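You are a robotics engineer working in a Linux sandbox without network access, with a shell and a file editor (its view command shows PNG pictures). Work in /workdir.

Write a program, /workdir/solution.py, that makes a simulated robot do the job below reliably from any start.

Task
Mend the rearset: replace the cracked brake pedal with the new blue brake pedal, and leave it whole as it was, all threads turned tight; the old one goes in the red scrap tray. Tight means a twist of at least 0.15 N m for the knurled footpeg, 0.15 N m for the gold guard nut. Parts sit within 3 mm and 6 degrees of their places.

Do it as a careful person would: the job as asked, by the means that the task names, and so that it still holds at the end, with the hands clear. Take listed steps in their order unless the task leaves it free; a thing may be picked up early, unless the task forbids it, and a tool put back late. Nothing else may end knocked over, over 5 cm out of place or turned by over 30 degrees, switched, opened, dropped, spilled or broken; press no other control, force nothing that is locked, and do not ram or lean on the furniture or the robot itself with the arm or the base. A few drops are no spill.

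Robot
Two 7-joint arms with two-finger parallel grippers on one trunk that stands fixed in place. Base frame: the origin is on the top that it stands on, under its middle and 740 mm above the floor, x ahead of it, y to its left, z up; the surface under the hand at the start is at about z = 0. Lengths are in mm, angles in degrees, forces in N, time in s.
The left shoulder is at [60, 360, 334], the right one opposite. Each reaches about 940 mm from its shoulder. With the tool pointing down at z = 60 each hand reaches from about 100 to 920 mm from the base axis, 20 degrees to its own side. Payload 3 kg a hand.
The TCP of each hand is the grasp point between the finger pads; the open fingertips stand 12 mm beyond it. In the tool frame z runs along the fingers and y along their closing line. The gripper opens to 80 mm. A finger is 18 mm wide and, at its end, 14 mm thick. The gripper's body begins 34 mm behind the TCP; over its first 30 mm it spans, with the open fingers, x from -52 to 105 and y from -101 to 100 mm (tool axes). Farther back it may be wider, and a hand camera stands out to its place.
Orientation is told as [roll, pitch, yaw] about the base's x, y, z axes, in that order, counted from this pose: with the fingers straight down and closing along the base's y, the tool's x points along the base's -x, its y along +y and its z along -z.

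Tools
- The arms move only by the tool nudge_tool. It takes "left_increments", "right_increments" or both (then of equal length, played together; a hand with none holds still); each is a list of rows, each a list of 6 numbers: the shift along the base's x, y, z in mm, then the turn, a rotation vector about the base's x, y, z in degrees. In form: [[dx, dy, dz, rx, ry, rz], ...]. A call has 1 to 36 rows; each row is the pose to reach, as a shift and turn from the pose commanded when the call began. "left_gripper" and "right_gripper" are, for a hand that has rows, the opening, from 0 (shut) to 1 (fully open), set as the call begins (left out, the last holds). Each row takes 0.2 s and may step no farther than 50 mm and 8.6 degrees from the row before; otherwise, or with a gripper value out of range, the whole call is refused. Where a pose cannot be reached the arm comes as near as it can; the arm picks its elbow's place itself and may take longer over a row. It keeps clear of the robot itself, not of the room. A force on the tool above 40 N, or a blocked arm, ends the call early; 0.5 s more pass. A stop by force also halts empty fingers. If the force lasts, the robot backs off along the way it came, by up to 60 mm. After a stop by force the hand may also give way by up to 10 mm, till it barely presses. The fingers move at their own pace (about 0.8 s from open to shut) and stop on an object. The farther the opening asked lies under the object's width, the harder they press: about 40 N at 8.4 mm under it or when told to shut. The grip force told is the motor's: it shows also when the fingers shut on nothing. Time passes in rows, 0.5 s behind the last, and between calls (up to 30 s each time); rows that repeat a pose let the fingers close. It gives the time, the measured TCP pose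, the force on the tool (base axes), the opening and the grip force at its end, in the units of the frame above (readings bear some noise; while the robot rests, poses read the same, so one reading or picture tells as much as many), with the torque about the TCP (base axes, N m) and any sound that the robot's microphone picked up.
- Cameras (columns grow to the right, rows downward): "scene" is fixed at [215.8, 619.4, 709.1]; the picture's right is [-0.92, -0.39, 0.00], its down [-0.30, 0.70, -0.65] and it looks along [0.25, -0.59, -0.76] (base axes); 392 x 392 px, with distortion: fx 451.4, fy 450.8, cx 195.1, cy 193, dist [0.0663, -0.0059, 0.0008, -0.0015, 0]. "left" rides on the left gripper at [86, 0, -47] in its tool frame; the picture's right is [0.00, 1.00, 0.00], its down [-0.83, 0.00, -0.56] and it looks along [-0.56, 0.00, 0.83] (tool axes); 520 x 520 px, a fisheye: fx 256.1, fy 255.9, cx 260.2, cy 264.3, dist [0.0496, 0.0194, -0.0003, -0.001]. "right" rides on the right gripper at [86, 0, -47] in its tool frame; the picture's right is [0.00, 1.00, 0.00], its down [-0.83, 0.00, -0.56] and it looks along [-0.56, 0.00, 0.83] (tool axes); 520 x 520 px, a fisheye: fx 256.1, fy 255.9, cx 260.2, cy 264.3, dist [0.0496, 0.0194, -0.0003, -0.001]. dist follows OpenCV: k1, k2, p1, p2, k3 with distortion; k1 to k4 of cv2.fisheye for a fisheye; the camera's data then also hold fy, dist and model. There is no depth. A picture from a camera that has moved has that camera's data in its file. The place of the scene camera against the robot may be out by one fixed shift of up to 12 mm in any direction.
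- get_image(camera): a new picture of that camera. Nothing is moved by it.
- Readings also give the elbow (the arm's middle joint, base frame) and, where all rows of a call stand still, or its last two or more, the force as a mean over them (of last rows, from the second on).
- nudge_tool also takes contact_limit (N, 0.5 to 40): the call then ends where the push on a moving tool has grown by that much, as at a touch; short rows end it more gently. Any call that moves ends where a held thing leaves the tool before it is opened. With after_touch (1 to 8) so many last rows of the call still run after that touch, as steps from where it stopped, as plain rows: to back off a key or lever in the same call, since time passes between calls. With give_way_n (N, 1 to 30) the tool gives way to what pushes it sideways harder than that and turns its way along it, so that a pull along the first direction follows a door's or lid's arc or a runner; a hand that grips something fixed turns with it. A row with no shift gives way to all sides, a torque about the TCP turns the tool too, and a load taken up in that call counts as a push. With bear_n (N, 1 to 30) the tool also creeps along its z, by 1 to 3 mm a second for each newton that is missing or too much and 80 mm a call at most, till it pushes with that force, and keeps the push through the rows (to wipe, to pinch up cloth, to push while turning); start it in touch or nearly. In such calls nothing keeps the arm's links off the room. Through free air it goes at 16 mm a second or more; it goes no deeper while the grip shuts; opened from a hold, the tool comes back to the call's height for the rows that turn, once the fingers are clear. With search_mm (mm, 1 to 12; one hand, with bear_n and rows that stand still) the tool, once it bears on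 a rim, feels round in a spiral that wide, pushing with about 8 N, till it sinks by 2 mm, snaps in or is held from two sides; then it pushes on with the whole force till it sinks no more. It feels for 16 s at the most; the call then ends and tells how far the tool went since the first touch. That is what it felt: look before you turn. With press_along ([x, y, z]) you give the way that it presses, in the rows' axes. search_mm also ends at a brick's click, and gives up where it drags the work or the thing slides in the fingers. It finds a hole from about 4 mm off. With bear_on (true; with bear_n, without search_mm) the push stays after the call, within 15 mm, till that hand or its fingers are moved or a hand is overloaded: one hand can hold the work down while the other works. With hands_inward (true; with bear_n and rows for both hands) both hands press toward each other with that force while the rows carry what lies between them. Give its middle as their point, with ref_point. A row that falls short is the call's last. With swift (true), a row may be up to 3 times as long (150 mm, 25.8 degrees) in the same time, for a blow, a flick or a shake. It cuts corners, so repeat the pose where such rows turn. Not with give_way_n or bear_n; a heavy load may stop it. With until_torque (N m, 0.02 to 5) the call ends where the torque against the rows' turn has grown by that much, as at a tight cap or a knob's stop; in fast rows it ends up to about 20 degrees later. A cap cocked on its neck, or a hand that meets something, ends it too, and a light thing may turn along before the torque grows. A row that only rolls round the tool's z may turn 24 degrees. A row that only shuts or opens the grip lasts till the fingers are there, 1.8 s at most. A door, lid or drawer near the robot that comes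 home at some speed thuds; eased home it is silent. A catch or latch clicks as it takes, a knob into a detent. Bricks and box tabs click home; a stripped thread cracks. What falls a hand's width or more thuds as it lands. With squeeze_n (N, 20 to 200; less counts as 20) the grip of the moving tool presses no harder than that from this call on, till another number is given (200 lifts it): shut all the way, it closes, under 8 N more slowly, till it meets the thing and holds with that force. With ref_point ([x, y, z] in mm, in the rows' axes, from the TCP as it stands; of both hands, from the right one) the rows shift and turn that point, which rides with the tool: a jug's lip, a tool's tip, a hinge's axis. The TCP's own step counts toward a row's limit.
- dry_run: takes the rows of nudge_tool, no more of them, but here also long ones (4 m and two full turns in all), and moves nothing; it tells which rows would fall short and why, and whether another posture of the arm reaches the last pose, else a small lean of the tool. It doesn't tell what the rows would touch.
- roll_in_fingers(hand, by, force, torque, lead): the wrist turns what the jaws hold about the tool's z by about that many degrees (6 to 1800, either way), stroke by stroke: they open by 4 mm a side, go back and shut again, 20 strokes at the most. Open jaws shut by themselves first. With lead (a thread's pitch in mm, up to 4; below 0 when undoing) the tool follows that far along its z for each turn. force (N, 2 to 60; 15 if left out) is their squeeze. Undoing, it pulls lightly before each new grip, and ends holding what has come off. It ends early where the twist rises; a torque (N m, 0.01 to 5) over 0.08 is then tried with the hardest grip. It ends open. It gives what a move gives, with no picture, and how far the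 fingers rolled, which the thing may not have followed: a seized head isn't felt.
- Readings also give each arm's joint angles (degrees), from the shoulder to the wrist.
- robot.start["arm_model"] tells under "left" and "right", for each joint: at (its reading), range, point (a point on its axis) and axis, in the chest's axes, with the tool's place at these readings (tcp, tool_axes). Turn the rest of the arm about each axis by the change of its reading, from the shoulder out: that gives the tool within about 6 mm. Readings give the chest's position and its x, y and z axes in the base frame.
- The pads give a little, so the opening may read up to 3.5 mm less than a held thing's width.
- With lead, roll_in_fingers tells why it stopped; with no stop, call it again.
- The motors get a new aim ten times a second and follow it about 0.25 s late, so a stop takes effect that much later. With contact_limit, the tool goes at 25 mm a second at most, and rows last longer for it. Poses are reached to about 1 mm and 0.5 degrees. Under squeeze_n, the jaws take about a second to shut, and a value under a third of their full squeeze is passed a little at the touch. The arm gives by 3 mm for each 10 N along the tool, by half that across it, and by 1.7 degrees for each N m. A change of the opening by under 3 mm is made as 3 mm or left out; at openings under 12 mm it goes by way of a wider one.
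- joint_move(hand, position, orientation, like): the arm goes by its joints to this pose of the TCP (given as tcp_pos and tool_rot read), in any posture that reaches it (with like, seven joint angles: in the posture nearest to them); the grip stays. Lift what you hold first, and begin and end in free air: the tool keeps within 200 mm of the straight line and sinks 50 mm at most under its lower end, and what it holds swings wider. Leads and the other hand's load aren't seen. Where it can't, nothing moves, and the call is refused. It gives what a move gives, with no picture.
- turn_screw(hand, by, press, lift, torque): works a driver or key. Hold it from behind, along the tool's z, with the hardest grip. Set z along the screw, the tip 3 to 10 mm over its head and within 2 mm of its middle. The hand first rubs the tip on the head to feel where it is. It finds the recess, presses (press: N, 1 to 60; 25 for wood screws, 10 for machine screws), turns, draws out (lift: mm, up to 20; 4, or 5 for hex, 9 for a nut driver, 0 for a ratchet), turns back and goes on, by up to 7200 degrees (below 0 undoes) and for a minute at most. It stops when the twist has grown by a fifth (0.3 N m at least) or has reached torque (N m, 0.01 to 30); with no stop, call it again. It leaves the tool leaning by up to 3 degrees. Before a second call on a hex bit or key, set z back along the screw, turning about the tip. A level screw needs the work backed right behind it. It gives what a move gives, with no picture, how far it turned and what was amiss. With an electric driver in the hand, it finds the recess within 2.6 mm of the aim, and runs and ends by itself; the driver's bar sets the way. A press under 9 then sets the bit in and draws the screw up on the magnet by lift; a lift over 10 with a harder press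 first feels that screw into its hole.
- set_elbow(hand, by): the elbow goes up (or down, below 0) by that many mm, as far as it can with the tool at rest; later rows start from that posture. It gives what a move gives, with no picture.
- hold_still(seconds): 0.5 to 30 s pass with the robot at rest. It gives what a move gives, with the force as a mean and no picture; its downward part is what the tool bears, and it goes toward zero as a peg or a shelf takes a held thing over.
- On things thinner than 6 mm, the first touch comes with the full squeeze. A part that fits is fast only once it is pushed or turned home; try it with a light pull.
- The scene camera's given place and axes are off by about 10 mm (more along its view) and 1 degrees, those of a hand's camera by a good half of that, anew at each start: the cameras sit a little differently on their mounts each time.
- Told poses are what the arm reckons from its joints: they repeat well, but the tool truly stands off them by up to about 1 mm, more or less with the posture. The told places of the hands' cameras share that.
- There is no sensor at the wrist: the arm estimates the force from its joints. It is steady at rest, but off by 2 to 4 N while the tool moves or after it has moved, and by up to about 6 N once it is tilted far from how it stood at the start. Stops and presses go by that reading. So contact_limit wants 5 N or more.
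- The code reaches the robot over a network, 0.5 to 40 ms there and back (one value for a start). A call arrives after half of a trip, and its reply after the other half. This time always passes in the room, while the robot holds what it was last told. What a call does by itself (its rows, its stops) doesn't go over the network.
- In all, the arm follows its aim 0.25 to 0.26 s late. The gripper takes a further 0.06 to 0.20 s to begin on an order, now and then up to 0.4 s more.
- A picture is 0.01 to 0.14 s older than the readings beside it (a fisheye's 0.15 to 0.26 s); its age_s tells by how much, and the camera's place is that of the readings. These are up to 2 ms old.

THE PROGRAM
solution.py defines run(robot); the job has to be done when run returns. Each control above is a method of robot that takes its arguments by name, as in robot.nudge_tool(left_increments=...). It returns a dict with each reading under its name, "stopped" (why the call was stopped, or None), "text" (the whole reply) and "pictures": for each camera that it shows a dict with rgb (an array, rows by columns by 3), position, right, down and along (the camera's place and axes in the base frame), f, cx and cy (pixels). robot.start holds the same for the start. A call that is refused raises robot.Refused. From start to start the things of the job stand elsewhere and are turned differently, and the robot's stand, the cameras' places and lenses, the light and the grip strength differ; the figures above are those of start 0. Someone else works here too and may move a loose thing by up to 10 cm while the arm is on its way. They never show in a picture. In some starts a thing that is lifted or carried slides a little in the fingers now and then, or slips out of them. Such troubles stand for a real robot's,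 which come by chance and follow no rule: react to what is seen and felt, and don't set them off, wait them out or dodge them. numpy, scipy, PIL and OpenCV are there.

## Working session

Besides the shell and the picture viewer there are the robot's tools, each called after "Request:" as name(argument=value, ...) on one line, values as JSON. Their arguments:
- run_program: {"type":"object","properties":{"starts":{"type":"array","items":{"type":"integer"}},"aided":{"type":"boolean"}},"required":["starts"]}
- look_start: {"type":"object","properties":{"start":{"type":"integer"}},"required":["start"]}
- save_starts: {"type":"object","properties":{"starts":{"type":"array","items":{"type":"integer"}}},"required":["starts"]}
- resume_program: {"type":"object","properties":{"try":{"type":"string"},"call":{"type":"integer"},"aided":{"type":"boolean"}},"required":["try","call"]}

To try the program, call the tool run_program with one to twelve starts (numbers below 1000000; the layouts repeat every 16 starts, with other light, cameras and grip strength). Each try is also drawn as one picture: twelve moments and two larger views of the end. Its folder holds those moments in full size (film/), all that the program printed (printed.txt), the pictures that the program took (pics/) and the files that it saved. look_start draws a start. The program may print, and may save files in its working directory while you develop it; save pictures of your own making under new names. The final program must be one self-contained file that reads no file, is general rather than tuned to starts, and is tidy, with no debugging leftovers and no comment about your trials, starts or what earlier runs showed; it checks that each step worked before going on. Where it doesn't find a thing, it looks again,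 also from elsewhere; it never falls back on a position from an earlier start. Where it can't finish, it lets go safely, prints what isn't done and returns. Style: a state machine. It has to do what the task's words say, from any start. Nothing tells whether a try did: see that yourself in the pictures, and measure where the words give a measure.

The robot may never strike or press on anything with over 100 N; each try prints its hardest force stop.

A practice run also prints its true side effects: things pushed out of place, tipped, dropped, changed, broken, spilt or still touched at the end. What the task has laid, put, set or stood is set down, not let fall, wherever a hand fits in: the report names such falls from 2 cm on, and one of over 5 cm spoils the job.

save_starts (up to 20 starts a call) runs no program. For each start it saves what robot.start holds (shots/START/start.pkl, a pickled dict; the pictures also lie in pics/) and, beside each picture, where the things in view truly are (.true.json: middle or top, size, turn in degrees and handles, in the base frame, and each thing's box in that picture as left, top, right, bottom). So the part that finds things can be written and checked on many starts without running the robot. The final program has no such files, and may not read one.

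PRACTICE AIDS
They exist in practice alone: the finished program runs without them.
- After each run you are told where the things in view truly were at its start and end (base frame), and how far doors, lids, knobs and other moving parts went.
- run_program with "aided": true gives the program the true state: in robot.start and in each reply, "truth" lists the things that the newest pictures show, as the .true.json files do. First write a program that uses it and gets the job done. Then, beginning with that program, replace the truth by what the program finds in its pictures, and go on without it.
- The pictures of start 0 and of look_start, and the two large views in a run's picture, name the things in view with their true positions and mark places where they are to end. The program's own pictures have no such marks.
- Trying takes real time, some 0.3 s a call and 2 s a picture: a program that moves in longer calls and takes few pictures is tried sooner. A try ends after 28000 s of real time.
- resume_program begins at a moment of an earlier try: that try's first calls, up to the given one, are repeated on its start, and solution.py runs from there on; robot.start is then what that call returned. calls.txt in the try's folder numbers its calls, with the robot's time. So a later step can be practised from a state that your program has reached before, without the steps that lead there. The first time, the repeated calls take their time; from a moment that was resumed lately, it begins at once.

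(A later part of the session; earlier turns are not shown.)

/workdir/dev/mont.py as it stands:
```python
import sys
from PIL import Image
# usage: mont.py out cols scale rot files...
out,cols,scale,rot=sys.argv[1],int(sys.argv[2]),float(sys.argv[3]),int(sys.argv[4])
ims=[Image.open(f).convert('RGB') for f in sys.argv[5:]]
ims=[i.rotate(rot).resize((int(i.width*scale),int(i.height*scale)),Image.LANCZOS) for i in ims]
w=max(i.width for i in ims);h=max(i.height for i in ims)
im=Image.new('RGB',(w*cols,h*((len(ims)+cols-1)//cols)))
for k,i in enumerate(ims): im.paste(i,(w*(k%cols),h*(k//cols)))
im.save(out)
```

View /tmp/a.png

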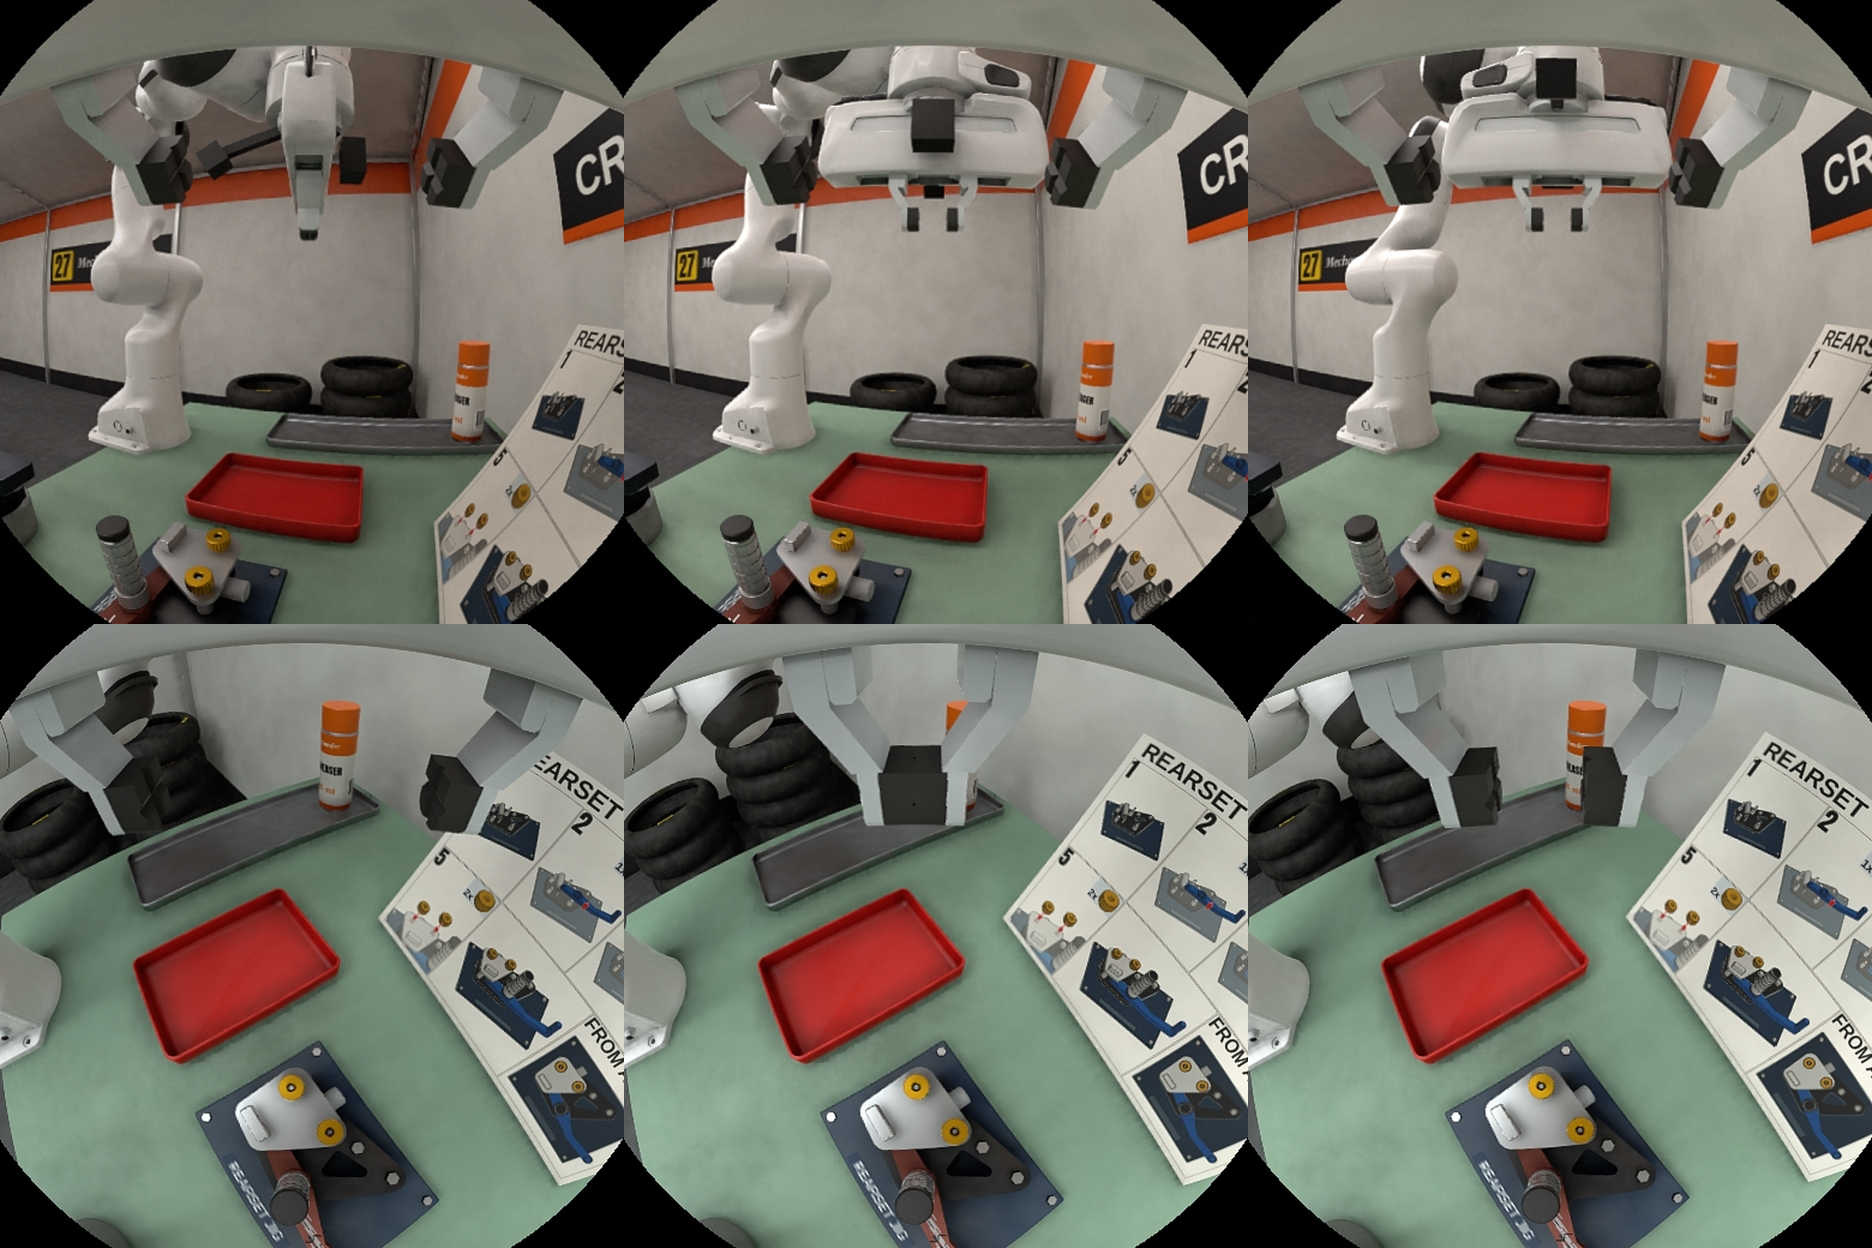

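```bash
cd /workdir; cat > dev/base.py <<'EOF'
import numpy as np, math, pickle, json
from scipy.spatial.transform import Rotation as Rot
from PIL import Image
R0 = np.diag([-1.0, 1.0, -1.0])
def rpy(r,p,y): return Rot.from_euler('xyz',[r,p,y],degrees=True)
class Arm:
    def __init__(s, robot, hand, yaw=0):
        s.robot=robot; s.hand=hand; s.yaw=yaw; s.take(robot.start)
    def take(s, r):
        if s.hand+'_tcp_pos' not in r: return r
        s.r=r
        s.pos=np.array(r[s.hand+'_tcp_pos'],float); e=r[s.hand+'_tool_rot']; s.rot=rpy(*e)
        s.yaw+= (e[2]-s.yaw+180)%360-180
        s.e=np.array([e[0],e[1],s.yaw])
        return r
    def nudge(s, rows, grip=None, **kw):
        kw[s.hand+'_increments']=[list(map(float,r)) for r in rows]
        if grip is not None: kw[s.hand+'_gripper']=grip
        return s.take(s.robot.nudge_tool(**kw))
    def move(s,pos,yaw=None,pitch=0,grip=None,step=40,**kw):
        if yaw is None: yaw=s.yaw
        e1=np.array([0,pitch,yaw]); pos=np.array(pos,float)
        for _ in range(3):
            d=pos-s.pos; de=e1-s.e
            n=max(1,math.ceil(np.linalg.norm(d)/step),math.ceil(np.linalg.norm(de)/7.5))
            m=min(n,22)if np.linalg.norm(de)>160 else min(n,34)
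            rows=[np.r_[d*(i+1)/n,(rpy(*(s.e+de*(i+1)/n))*s.rot.inv()).as_rotvec(degrees=True)] for i in range(m)]
            s.yaw+=de[2]*m/n
            r=s.nudge(rows+[rows[-1]],grip,**kw)
            if m==n: return r
    def show(s,tag=''):
        r=s.r;h=s.hand
        print(tag,r['time_s'],r[h+'_tcp_pos'],r[h+'_tool_rot'],'F',r[h+'_force'],'T',r[h+'_torque'],'op',r[h+'_opening'],r[h+'_gripper_force'],'j',r[h+'_joint angles'],r['stopped'])
        skip=('stopped','text','time_s','truth','pictures','chest','left_','right_','arm_model')
        ex={k:v for k,v in r.items() if not k.startswith(skip) and 'joints allow' not in k}
        if ex: print('     ',ex)
    def snap(s,name):
        r=s.robot.get_image(camera=s.hand)
        p=r['pictures'][s.hand]
        pickle.dump({'pic':p,'pos':s.pos,'rot':s.rot.as_matrix(),'truth':r.get('truth'),'open':s.r[s.hand+'_opening']},open(name+'.pkl','wb'))
        Image.fromarray(p['rgb']).save(name+'.png')
        return r
    def roll(s,**kw):
        r=s.take(s.robot.roll_in_fingers(hand=s.hand,**kw)); s.show('roll'); return r
    def truth(s,*names):
        r=s.robot.get_image(camera=s.hand)
        for t in r['truth']:
            if any(n in t['name'] for n in names): print('   T',t)
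EOF
cat dev/base.py > solution.py; cat >> solution.py <<'EOF'
def run(robot):
    R=Arm(robot,'right'); L=Arm(robot,'left')
    L.move([400,120,360]); L.show()
    L.move([280,60,200],-100); L.show(); L.snap('s0')
    L.move([275,20,150],-100); L.show(); L.snap('s1')
    L.move([275,20,200],-100); L.show()
    L.move([220,0,200],-10); L.show()
    L.move([200,0,140],-10); L.show(); L.snap('s2')
    L.move([200,0,220],-10); L.show()
    L.move([300,-300,150],-67); L.show(); L.snap('p0')
    L.move([310,-340,80],-67); L.show(); L.snap('p1')
    L.move([310,-300,80],23); L.show(); L.snap('p2')
    L.move([310,-300,200],23); L.show()
    L.move([241,-54,200],-40,grip=0.5); L.show()
    L.move([241,-54,140],-40); L.show(); L.snap('f0')
    L.move([241,-54,112],-40,step=10); L.show(); L.snap('f1')
    L.nudge([[0]*6]*6,grip=0,squeeze_n=20); L.show(); L.snap('f2')
    r=L.roll(by=-360,force=40,lead=-1.25); print(r['text']); L.truth('footpeg')
    r=L.roll(by=-360,force=20,lead=-1.25); L.truth('footpeg')
    r=L.roll(by=-1080,force=20,lead=-1.25); L.truth('footpeg'); print(r['text']);
    L.snap('f3')
EOF
```

```text
(no output)
```

Request:
run_program(starts=[0], aided=true)

```text
start 0: the program ran to its end; ended at 178 s after 31 calls; force stops 0; side effects: rs peg is still touched; picture: runs/004_start0/film.png
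truly, at the start (base frame, mm): blue brake pedal middle [283.0, -316.0, 23.0], turned -67.0 degrees; heel guard middle [277.0, -8.0, 64.0], turned -100.0 degrees; knurled footpeg middle [241.0, -54.0, 87.0], turned -100.0 degrees; gold guard nut middle [299.0, 11.0, 66.0], turned -100.0 degrees; gold guard nut middle [296.0, -39.0, 66.0], turned -100.0 degrees; cracked brake pedal middle [230.0, -91.0, 53.0], turned -100.0 degrees; red scrap tray top [342.0, 172.0, 4.0], turned -100.0 degrees; awning degreaser can middle [714.0, 349.0, 107.0], turned -100.0 degrees; awning silicone spray can middle [545.0, -596.0, 107.0], turned -100.0 degrees; steel drip pan middle [542.0, 380.0, 10.0], turned -100.0 degrees; rearset leaflet middle [573.0, -127.0, 133.0], turned -107.0 degrees; awning copper paste tin middle [426.0, -580.0, 34.0], turned -100.0 degrees; red scrap tray middle [342.0, 172.0, 15.0], turned -100.0 degrees
truly, at the end (base frame, mm): blue brake pedal middle [283.0, -316.0, 23.0], turned -67.0 degrees; heel guard middle [277.0, -8.0, 64.0], turned -100.0 degrees; knurled footpeg middle [241.0, -53.0, 99.0], turned 151.0 degrees; gold guard nut middle [299.0, 11.0, 66.0], turned -100.0 degrees; gold guard nut middle [296.0, -39.0, 66.0], turned -100.0 degrees; cracked brake pedal middle [230.0, -91.0, 53.0], turned -100.0 degrees; red scrap tray top [342.0, 172.0, 4.0], turned -100.0 degrees; red scrap tray middle [342.0, 172.0, 15.0], turned -100.0 degrees; rearset leaflet middle [573.0, -127.0, 133.0], turned -107.0 degrees; awning silicone spray can middle [545.0, -596.0, 107.0], turned -100.0 degrees; awning copper paste tin middle [426.0, -580.0, 34.0], turned -100.0 degrees
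23.3, 146.9, -7.2, 24.9, 30.5] None
      {'fingers rolled': -360.0, 'strokes': 4}
time_s: 71.0
left_tcp_pos: [240.6, -53.6, 114.4]
left_tool_rot: [-0.5, 0.1, -40.8]
left_force: [-1.5, 0.1, -0.1]
left_mean force: [-1.44, 0.05, -0.15]
left_torque: [-0.01, -0.13, -0.1]
left_opening: 36.0
left_gripper_force: 0.1
left_joint angles: [41.8, 9.0, 23.3, 146.9, -7.2, 24.9, 30.5]
left_elbow: [130.9, 252.9, 634.0]
right_tcp_pos: [552.2, -360.4, 365.6]
right_tool_rot: [0.0, 0.0, 0.0]
right_force: [0.0, 0.0, -0.3]
right_mean force: [-0.1, 0.07, -0.34]
right_torque: [0.2, -0.06, 0.06]
right_opening: 80.0
right_gripper_force: 0.1
right_joint angles: [-0.3, -10.9, 0.2, 125.9, 0.0, 65.0, -0.1]
right_elbow: [80.9, -360.1, 660.0]
chest position: [0.0, 0.0, 334.0]
chest axes: [[1.0, 0.0, 0.0], [0.0, 1.0, 0.0], [0.0, 0.0, 1.0]]
fingers rolled: -360.0
strokes: 4
   T {'name': 'knurled footpeg', 'centre': [241.0, -54.0, 88.0], 'size': [27.0, 27.0, 80.0], 'yaw': -100.0, 'tilt': 0, 'foot_top_z': [48.0, 128.0]}
roll 103.8 [241.0, -53.8, 115.5] [-0.6, -0.3, -40.2] F [-0.5, 0.5, -0.2] T [-0.05, -0.18, -0.15] op 36.0 0.0 j [40.2, 8.9, 24.7, 147.1, -8.0, 24.6, 31.7] None
      {'fingers rolled': -360.0, 'strokes': 3}
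   T {'name': 'knurled footpeg', 'centre': [241.0, -54.0, 90.0], 'size': [27.0, 27.0, 80.0], 'yaw': -100.0, 'tilt': 0, 'foot_top_z': [50.0, 130.0]}
roll 177.6 [240.7, -52.8, 124.3] [-0.5, 0.4, 30.7] F [-1.2, -0.5, -1.4] T [0.07, -0.11, -0.14] op 22.9 20.0 j [46.4, 6.8, 19.2, 147.4, -4.4, 25.7, 100.1] it has come off its thread and is still held
      {'fingers rolled': -970.0, 'strokes': 6}
   T {'name': 'knurled footpeg', 'centre': [241.0, -53.0, 99.0], 'size': [27.0, 27.0, 80.0], 'yaw': 151.0, 'tilt': 1, 'foot_top_z': [58.0, 139.0]}
time_s: 177.6
left_tcp_pos: [240.7, -52.8, 124.3]
left_tool_rot: [-0.5, 0.4, 30.7]
left_force: [-1.2, -0.5, -1.4]
left_torque: [0.07, -0.11, -0.14]
left_opening: 22.9
left_gripper_force: 20.0
left_joint angles: [46.4, 6.8, 19.2, 147.4, -4.4, 25.7, 100.1]
left_elbow: [119.9, 257.9, 639.1]
right_tcp_pos: [552.2, -360.4, 365.6]
right_tool_rot: [0.0, 0.0, 0.0]
right_force: [-0.1, 0.0, -0.1]
right_torque: [0.21, -0.1, 0.06]
right_opening: 80.0
right_gripper_force: 0.0
right_joint angles: [-0.3, -10.9, 0.2, 125.9, 0.0, 65.0, -0.1]
right_elbow: [80.9, -360.1, 660.0]
chest position: [0.0, 0.0, 334.0]
chest axes: [[1.0, 0.0, 0.0], [0.0, 1.0, 0.0], [0.0, 0.0, 1.0]]
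fingers rolled: -970.0
strokes: 6
stopped: it has come off its thread and is still held
```

```bash
cd /workdir/runs/004_start0; head -16 printed.txt; cat calls.txt | tail -12; python3 ../../dev/mont.py /tmp/a.png 3 1.25 180 s0.png s1.png s2.png p0.png p1.png p2.png f0.png f2.png f3.png
```

```text
 2.1 [399.3, 120.2, 360.2] [0.0, -0.1, 0.0] F [-2.1, 0.5, -0.2] T [-0.02, -0.35, -0.25] op 80.0 0.2 j [20.0, -25.1, 13.8, 139.5, 6.4, 65.1, 29.9] None
 5.6 [280.6, 59.9, 199.6] [0.0, 0.3, -100.0] F [-0.6, -0.4, 0.5] T [0.09, -0.15, -0.15] op 80.0 0.1 j [44.5, -17.5, 10.0, 159.5, 4.6, 38.0, -49.6] None
 6.9 [275.3, 20.3, 150.1] [0.1, 0.0, -100.0] F [-2.0, -0.7, 1.0] T [0.03, -0.2, -0.13] op 80.0 0.0 j [44.7, -4.5, 13.3, 155.9, 2.0, 28.4, -43.7] None
 8.1 [274.2, 19.7, 200.5] [0.1, -0.1, -100.0] F [-3.0, 0.6, 0.0] T [-0.06, -0.39, -0.25] op 80.0 0.1 j [45.3, -12.6, 13.0, 154.5, 4.5, 37.7, -45.4] None
 11.4 [220.5, 0.0, 199.3] [-0.3, -0.4, -10.0] F [-0.5, -1.5, -1.3] T [0.23, -0.02, -0.12] op 80.0 0.1 j [37.2, -15.6, 30.6, 156.0, 12.6, 37.8, 46.8] None
 12.5 [200.0, 0.2, 140.7] [0.0, 0.5, -10.0] F [-0.7, -1.8, -1.0] T [0.18, -0.14, -0.02] op 80.0 0.0 j [35.8, -5.9, 34.5, 158.6, 8.3, 26.8, 52.6] None
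 13.8 [200.0, 0.1, 220.1] [0.1, -0.2, -10.1] F [-1.7, -2.9, -3.1] T [0.28, -0.26, -0.2] op 80.0 0.2 j [40.7, -20.2, 29.7, 156.0, 14.4, 42.6, 48.1] None
 16.3 [300.3, -300.0, 149.4] [0.2, -0.1, -67.0] F [0.3, -1.4, -0.8] T [-0.01, 0.08, -0.06] op 80.0 0.0 j [46.6, 42.7, 29.1, 88.9, -24.2, 54.6, 16.5] None
 17.7 [310.0, -339.7, 79.9] [-0.3, 0.1, -66.9] F [-2.0, -0.9, 0.5] T [0.11, -0.17, -0.12] op 80.0 0.1 j [52.1, 56.6, 25.8, 74.1, -26.0, 55.1, 15.7] None
 21.0 [310.5, -300.4, 80.8] [0.3, 0.0, 23.2] F [-0.4, -0.9, 0.3] T [0.02, -0.09, -0.13] op 80.0 0.0 j [61.3, 46.6, 9.7, 87.5, -9.5, 47.0, 97.7] None
 22.4 [309.4, -300.1, 199.9] [-0.1, 0.0, 23.1] F [-1.3, -0.4, -0.9] T [0.01, -0.15, -0.18] op 80.0 0.0 j [60.5, 35.8, 11.0, 87.3, -7.6, 57.6, 96.6] None
 24.9 [241.4, -53.6, 199.6] [-0.2, 0.1, -40.1] F [-1.4, -1.9, -1.4] T [0.18, -0.2, -0.17] op 40.0 0.1 j [46.1, -4.4, 20.4, 145.5, 2.8, 38.7, 24.0] None
 26.0 [239.7, -54.2, 139.7] [0.1, -0.3, -40.1] F [-3.3, -2.0, 0.7] T [0.31, -0.31, -0.02] op 40.0 0.0 j [45.7, 4.5, 20.4, 147.0, -3.8, 28.6, 29.3] None
 27.5 [242.2, -54.5, 112.1] [0.0, 0.3, -40.2] F [-3.4, -1.6, 0.5] T [-0.07, -0.43, -0.05] op 40.0 0.1 j [45.8, 9.4, 19.3, 146.3, -7.1, 25.2, 31.1] None
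 30.1 [241.5, -54.4, 112.1] [0.0, 0.2, -40.2] F [-3.4, -1.4, 0.7] T [0.01, -0.45, -0.06] op 22.9 20.2 j [45.8, 9.3, 19.4, 146.5, -7.0, 25.1, 31.1] None
roll 71.0 [240.6, -53.6, 114.4] [-0.5, 0.1, -40.8] F [-1.5, 0.1, -0.1] T [-0.01, -0.13, -0.1] op 36.0 0.1 j [41.8, 9.0, 23.3, 146.9, -7.2, 24.9, 30.5] None
20 26.0 s get_image
21 27.5 s nudge_tool
22 27.5 s get_image
23 30.1 s nudge_tool
24 30.1 s get_image
25 71.0 s roll_in_fingers
26 71.0 s get_image
27 103.8 s roll_in_fingers
28 103.8 s get_image
29 177.6 s roll_in_fingers
30 177.6 s get_image
31 177.6 s get_image
```

View /tmp/a.png

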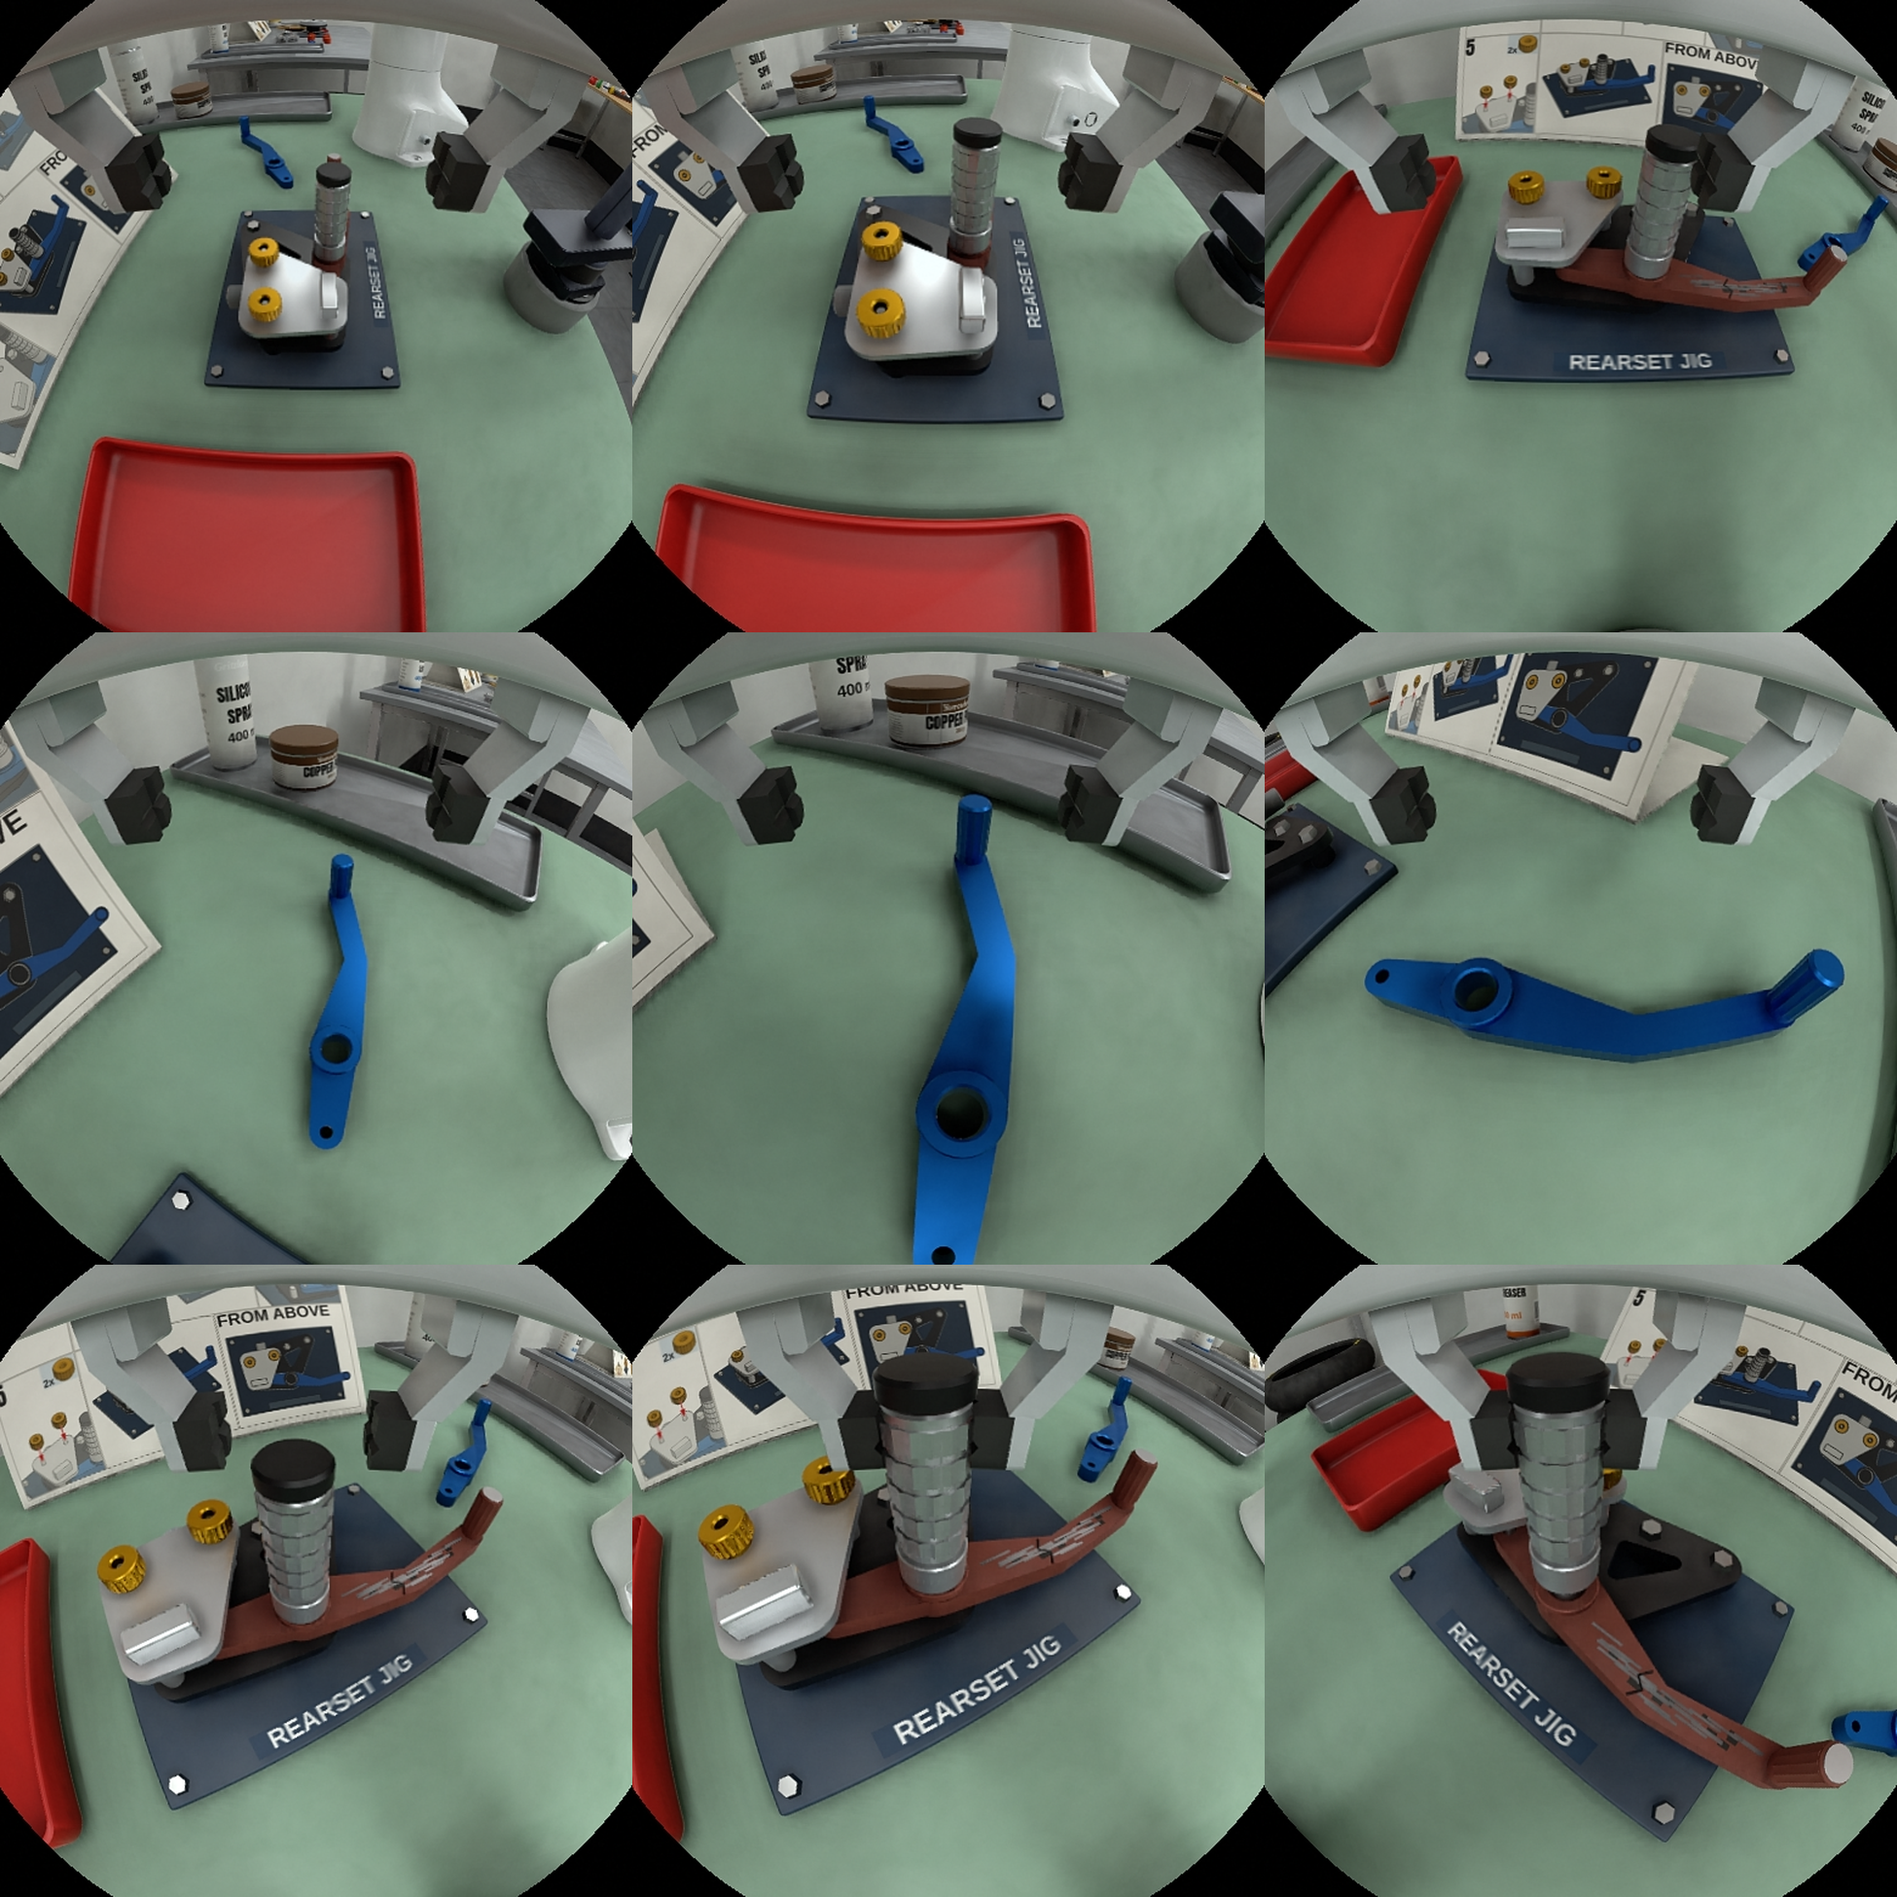

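```bash
cd /workdir; cat dev/base.py > solution.py; cat >> solution.py <<'EOF'
def run(robot):
    R=Arm(robot,'right'); L=Arm(robot,'left')
    L.nudge([[0,0,5*i,0,0,0] for i in range(1,9)]); L.show(); L.snap('a0'); L.truth('footpeg')
    L.move([385,-130,170],-40); L.show()
    L.move([385,-130,80],-40); L.show(); L.snap('a1')
    L.nudge([[0,0,-1.5*i,0,0,0] for i in range(1,20)],contact_limit=6); L.show(); L.truth('footpeg')
    L.nudge([[0]*6]*4,grip=0.5); L.show(); L.truth('footpeg')
    L.nudge([[0,0,20*i,0,0,0] for i in range(1,6)]); L.show(); L.snap('a2')
    L.move([299,11,130],-50); L.show()
    for k in range(4):
        L.nudge([[0.3,0,0,0,0,0]]*2); L.show('dx')
    for k in range(4):
        L.nudge([[-0.3,0,0,0,0,0]]*2); L.show('dx')
    for k in range(3):
        L.nudge([[0,0.5,0,0,0,0]]*2); L.show('dy')
    L.nudge([[0,0,0,0,0,0]]*5); L.show('still')
    L.take(robot.hold_still(seconds=3)); L.show('still')
    L.move([299,11,90],-50,step=10); L.show(); L.snap('n0')
    L.move([299,11,75],-50,step=5); L.show(); L.snap('n1')
    L.nudge([[0]*6]*6,grip=0,squeeze_n=20); L.show(); L.snap('n2')
    r=L.roll(by=-720,force=20,lead=-1.0); L.truth('nut')
    if not r['stopped']: r=L.roll(by=-1800,force=20,lead=-1.0); L.truth('nut')
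    L.snap('n3')
    L.nudge([[0,0,5*i,0,0,0] for i in range(1,9)]); L.show(); L.snap('n4'); L.truth('nut')
EOF
```

```text
(no output)
```

Request:
resume_program(try="runs/004_start0", call=29, aided=true)

```text
start 0: the program ran to its end; ended at 345 s after 40 calls; force stops 0; side effects: none; picture: runs/005_start0/film.png
truly, at the start (base frame, mm): blue brake pedal middle [283.0, -316.0, 23.0], turned -67.0 degrees; heel guard middle [277.0, -8.0, 64.0], turned -100.0 degrees; knurled footpeg middle [241.0, -54.0, 87.0], turned -100.0 degrees; gold guard nut middle [299.0, 11.0, 66.0], turned -100.0 degrees; gold guard nut middle [296.0, -39.0, 66.0], turned -100.0 degrees; cracked brake pedal middle [230.0, -91.0, 53.0], turned -100.0 degrees; red scrap tray top [342.0, 172.0, 4.0], turned -100.0 degrees; awning degreaser can middle [714.0, 349.0, 107.0], turned -100.0 degrees; awning silicone spray can middle [545.0, -596.0, 107.0], turned -100.0 degrees; steel drip pan middle [542.0, 380.0, 10.0], turned -100.0 degrees; rearset leaflet middle [573.0, -127.0, 133.0], turned -107.0 degrees; awning copper paste tin middle [426.0, -580.0, 34.0], turned -100.0 degrees; red scrap tray middle [342.0, 172.0, 15.0], turned -100.0 degrees
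truly, at the end (base frame, mm): blue brake pedal middle [283.0, -316.0, 23.0], turned -67.0 degrees; heel guard middle [277.0, -8.0, 64.0], turned -100.0 degrees; knurled footpeg middle [384.0, -130.0, 40.0], turned 80.0 degrees; gold guard nut middle [299.0, 11.0, 71.0], turned 23.0 degrees; gold guard nut middle [296.0, -39.0, 66.0], turned -100.0 degrees; cracked brake pedal middle [230.0, -91.0, 53.0], turned -100.0 degrees; red scrap tray top [342.0, 172.0, 4.0], turned -100.0 degrees; red scrap tray middle [342.0, 172.0, 15.0], turned -100.0 degrees; rearset leaflet middle [573.0, -127.0, 133.0], turned -107.0 degrees; awning silicone spray can middle [545.0, -596.0, 107.0], turned -100.0 degrees; awning copper paste tin middle [426.0, -580.0, 34.0], turned -100.0 degrees
 [298.8, 11.8, 129.5] [0.0, -0.3, -49.9] F [-0.9, -1.0, 1.0] T [0.02, -0.08, -0.21] op 40.0 0.0 j [30.5, 2.2, 24.6, 152.5, -2.1, 25.3, 7.1] None
dy 202.0 [299.2, 11.9, 129.6] [0.0, -0.3, -50.0] F [-1.3, -1.0, 0.9] T [0.04, -0.14, -0.2] op 40.0 0.1 j [30.5, 2.2, 24.6, 152.4, -2.2, 25.3, 7.1] None
still 203.5 [299.9, 12.0, 129.5] [0.0, -0.3, -49.9] F [-1.1, -1.0, 0.9] T [0.06, -0.15, -0.16] op 40.0 0.1 j [30.5, 2.2, 24.5, 152.4, -2.2, 25.3, 7.0] None
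still 207.0 [299.9, 12.0, 129.5] [0.0, -0.3, -49.9] F [-1.1, -1.0, 0.9] T [0.06, -0.14, -0.15] op 40.0 0.0 j [30.5, 2.2, 24.5, 152.4, -2.2, 25.3, 7.0] None
 208.5 [298.6, 11.2, 89.7] [-0.3, 0.1, -50.0] F [-2.6, -1.4, 0.8] T [0.11, -0.33, -0.01] op 40.0 0.1 j [31.6, 9.9, 21.8, 151.7, -10.2, 19.4, 12.8] None
 210.0 [298.8, 10.7, 75.1] [0.2, 0.0, -49.9] F [-1.3, -1.0, 0.1] T [0.03, -0.08, -0.17] op 40.0 0.0 j [33.7, 12.8, 19.1, 151.0, -14.7, 17.4, 16.5] None
 212.8 [299.3, 11.0, 75.1] [0.2, 0.0, -50.3] F [-0.8, -1.5, 0.3] T [0.01, -0.01, -0.15] op 21.2 18.2 j [33.5, 12.8, 19.2, 151.1, -14.7, 17.4, 16.1] None
roll 277.4 [299.4, 10.8, 76.5] [0.1, 0.6, -49.9] F [-0.9, -1.0, -0.7] T [-0.04, -0.18, -0.17] op 33.9 0.0 j [75.9, 12.4, -17.9, 150.8, 12.2, 18.4, -3.1] None
      {'fingers rolled': -720.0, 'strokes': 6}
   T {'name': 'gold guard nut', 'centre': [299.0, 11.0, 68.0], 'size': [22.0, 22.0, 15.0], 'yaw': -118.0, 'tilt': 0, 'foot_top_z': [61.0, 76.0]}
   T {'name': 'gold guard nut', 'centre': [296.0, -39.0, 66.0], 'size': [22.0, 22.0, 15.0], 'yaw': -100.0, 'tilt': 0, 'foot_top_z': [59.0, 74.0]}
roll 342.1 [299.3, 11.2, 78.4] [0.8, 0.2, 90.4] F [-0.2, 0.3, -1.5] T [-0.18, -0.05, -0.25] op 31.9 0.1 j [108.0, 17.9, -45.9, 149.2, 37.5, 22.6, 118.6] None
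      {'fingers rolled': -860.0, 'strokes': 6}
   T {'name': 'gold guard nut', 'centre': [299.0, 11.0, 71.0], 'size': [22.0, 22.0, 15.0], 'yaw': 23.0, 'tilt': 0, 'foot_top_z': [63.0, 78.0]}
   T {'name': 'gold guard nut', 'centre': [296.0, -39.0, 66.0], 'size': [22.0, 22.0, 15.0], 'yaw': -100.0, 'tilt': 0, 'foot_top_z': [59.0, 74.0]}
 344.4 [299.4, 11.3, 118.7] [0.8, 0.2, 90.4] F [-1.7, -1.0, -1.6] T [0.15, -0.25, -0.18] op 31.9 0.0 j [134.1, 18.1, -72.9, 149.8, 37.8, 30.4, 118.7] None
   T {'name': 'gold guard nut', 'centre': [299.0, 11.0, 71.0], 'size': [22.0, 22.0, 15.0], 'yaw': 23.0, 'tilt': 0, 'foot_top_z': [63.0, 78.0]}
   T {'name': 'gold guard nut', 'centre': [296.0, -39.0, 66.0], 'size': [22.0, 22.0, 15.0], 'yaw': -100.0, 'tilt': 0, 'foot_top_z': [59.0, 74.0]}
```

```bash
cd /workdir/runs/005_start0; head -24 printed.txt | cut -c1-200; cat calls.txt | tail -14; python3 ../../dev/mont.py /tmp/a.png 4 0.95 180 a0.png a1.png a2.png n0.png n1.png n2.png n3.png n4.png
```

```text
 179.7 [240.6, -52.9, 164.3] [-0.5, 0.4, 30.7] F [-2.6, 1.1, -4.0] T [-0.13, -0.42, -0.23] op 22.9 19.8 j [46.0, 0.4, 20.3, 147.1, 0.4, 32.1, 96.7] None
   T {'name': 'knurled footpeg', 'centre': [241.0, -53.0, 139.0], 'size': [27.0, 27.0, 80.0], 'yaw': 151.0, 'tilt': 1, 'foot_top_z': [99.0, 179.0]}
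 182.5 [385.3, -129.9, 170.1] [-0.2, 0.0, -39.7] F [-2.2, -0.2, -1.0] T [-0.03, -0.29, -0.11] op 22.9 20.0 j [36.1, 20.3, 20.8, 118.7, -10.2, 42.7, 23.6] None
 183.8 [384.9, -130.2, 79.7] [0.3, -0.2, -40.1] F [-0.8, -0.1, -0.8] T [-0.1, -0.2, -0.13] op 22.9 19.8 j [39.2, 30.7, 16.9, 118.4, -16.4, 33.0, 27.6] None
 187.2 [384.5, -130.3, 65.6] [0.2, -0.4, -40.2] F [-2.3, -0.4, -1.0] T [-0.01, -0.32, -0.17] op 22.9 20.0 j [39.7, 32.5, 16.2, 118.1, -17.2, 31.3, 28.1] stopped in row 13 (left hand): the force on the
   T {'name': 'knurled footpeg', 'centre': [385.0, -131.0, 40.0], 'size': [27.0, 27.0, 80.0], 'yaw': 80.0, 'tilt': 0, 'foot_top_z': [0.0, 80.0]}
 188.7 [384.5, -130.3, 65.5] [0.2, -0.4, -40.2] F [-2.0, -0.5, -1.5] T [-0.01, -0.34, -0.17] op 40.0 0.0 j [39.7, 32.5, 16.2, 118.1, -17.2, 31.3, 28.1] None
   T {'name': 'knurled footpeg', 'centre': [384.0, -130.0, 40.0], 'size': [27.0, 27.0, 80.0], 'yaw': 80.0, 'tilt': 0, 'foot_top_z': [0.0, 80.0]}
 190.2 [384.4, -129.7, 166.2] [0.4, -0.1, -40.1] F [-1.1, -1.7, -2.2] T [0.23, -0.24, -0.16] op 40.0 0.2 j [36.6, 20.6, 20.5, 118.8, -11.1, 42.3, 24.0] None
 192.0 [299.3, 11.2, 129.6] [0.0, -0.3, -49.9] F [-0.9, -0.6, 0.6] T [0.02, -0.12, -0.11] op 40.0 0.1 j [30.5, 2.3, 24.6, 152.4, -2.2, 25.3, 7.2] None
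dx 192.9 [299.4, 10.9, 129.6] [0.0, -0.2, -49.9] F [-0.9, -0.6, 0.6] T [0.03, -0.12, -0.12] op 40.0 0.0 j [30.6, 2.3, 24.6, 152.3, -2.3, 25.4, 7.2] None
dx 193.8 [299.4, 10.9, 129.6] [0.0, -0.3, -49.9] F [-0.9, -0.6, 0.7] T [0.02, -0.12, -0.12] op 40.0 0.1 j [30.6, 2.3, 24.6, 152.3, -2.3, 25.4, 7.2] None
dx 194.8 [300.3, 11.4, 129.5] [0.0, -0.3, -49.9] F [-1.1, -0.7, 0.5] T [0.0, -0.15, -0.13] op 40.0 0.1 j [30.5, 2.4, 24.5, 152.2, -2.3, 25.4, 7.1] None
dx 195.7 [300.3, 11.4, 129.5] [0.0, -0.3, -49.9] F [-1.0, -0.7, 0.5] T [0.01, -0.14, -0.13] op 40.0 0.1 j [30.5, 2.4, 24.5, 152.2, -2.3, 25.4, 7.1] None
dx 196.6 [300.3, 11.4, 129.5] [0.0, -0.3, -49.9] F [-1.1, -0.7, 0.6] T [0.0, -0.15, -0.12] op 40.0 0.1 j [30.5, 2.4, 24.5, 152.2, -2.3, 25.4, 7.1] None
dx 197.5 [300.3, 11.4, 129.5] [0.0, -0.3, -49.9] F [-1.1, -0.8, 0.5] T [0.02, -0.13, -0.13] op 40.0 0.1 j [30.5, 2.4, 24.5, 152.2, -2.3, 25.4, 7.1] None
dx 198.4 [299.4, 11.0, 129.5] [0.0, -0.3, -49.9] F [-0.8, -0.9, 1.1] T [-0.04, -0.1, -0.23] op 40.0 0.0 j [30.6, 2.3, 24.6, 152.3, -2.3, 25.4, 7.2] None
dx 199.3 [299.5, 11.0, 129.5] [0.0, -0.3, -49.9] F [-0.8, -0.9, 1.1] T [-0.02, -0.1, -0.23] op 40.0 0.1 j [30.6, 2.3, 24.6, 152.3, -2.3, 25.4, 7.2] None
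dy 200.2 [299.5, 11.0, 129.5] [0.0, -0.3, -49.9] F [-0.8, -0.9, 1.1] T [-0.03, -0.1, -0.23] op 40.0 0.0 j [30.6, 2.3, 24.6, 152.3, -2.3, 25.4, 7.2] None
dy 201.1 [298.8, 11.8, 129.5] [0.0, -0.3, -49.9] F [-0.9, -1.0, 1.0] T [0.02, -0.08, -0.21] op 40.0 0.0 j [30.5, 2.2, 24.6, 152.5, -2.1, 25.3, 7.1] None
dy 202.0 [299.2, 11.9, 129.6] [0.0, -0.3, -50.0] F [-1.3, -1.0, 0.9] T [0.04, -0.14, -0.2] op 40.0 0.1 j [30.5, 2.2, 24.6, 152.4, -2.2, 25.3, 7.1] None
still 203.5 [299.9, 12.0, 129.5] [0.0, -0.3, -49.9] F [-1.1, -1.0, 0.9] T [0.06, -0.15, -0.16] op 40.0 0.1 j [30.5, 2.2, 24.5, 152.4, -2.2, 25.3, 7.0] None
still 207.0 [299.9, 12.0, 129.5] [0.0, -0.3, -49.9] F [-1.1, -1.0, 0.9] T [0.06, -0.14, -0.15] op 40.0 0.0 j [30.5, 2.2, 24.5, 152.4, -2.2, 25.3, 7.0] None
 208.5 [298.6, 11.2, 89.7] [-0.3, 0.1, -50.0] F [-2.6, -1.4, 0.8] T [0.11, -0.33, -0.01] op 40.0 0.1 j [31.6, 9.9, 21.8, 151.7, -10.2, 19.4, 12.8] None
56 208.5 s nudge_tool
57 208.5 s get_image
58 210.0 s nudge_tool
59 210.0 s get_image
60 212.8 s nudge_tool
61 212.8 s get_image
62 277.4 s roll_in_fingers
63 277.4 s get_image
64 342.1 s roll_in_fingers
65 342.1 s get_image
66 342.1 s get_image
67 344.4 s nudge_tool
68 344.4 s get_image
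69 344.5 s get_image
```

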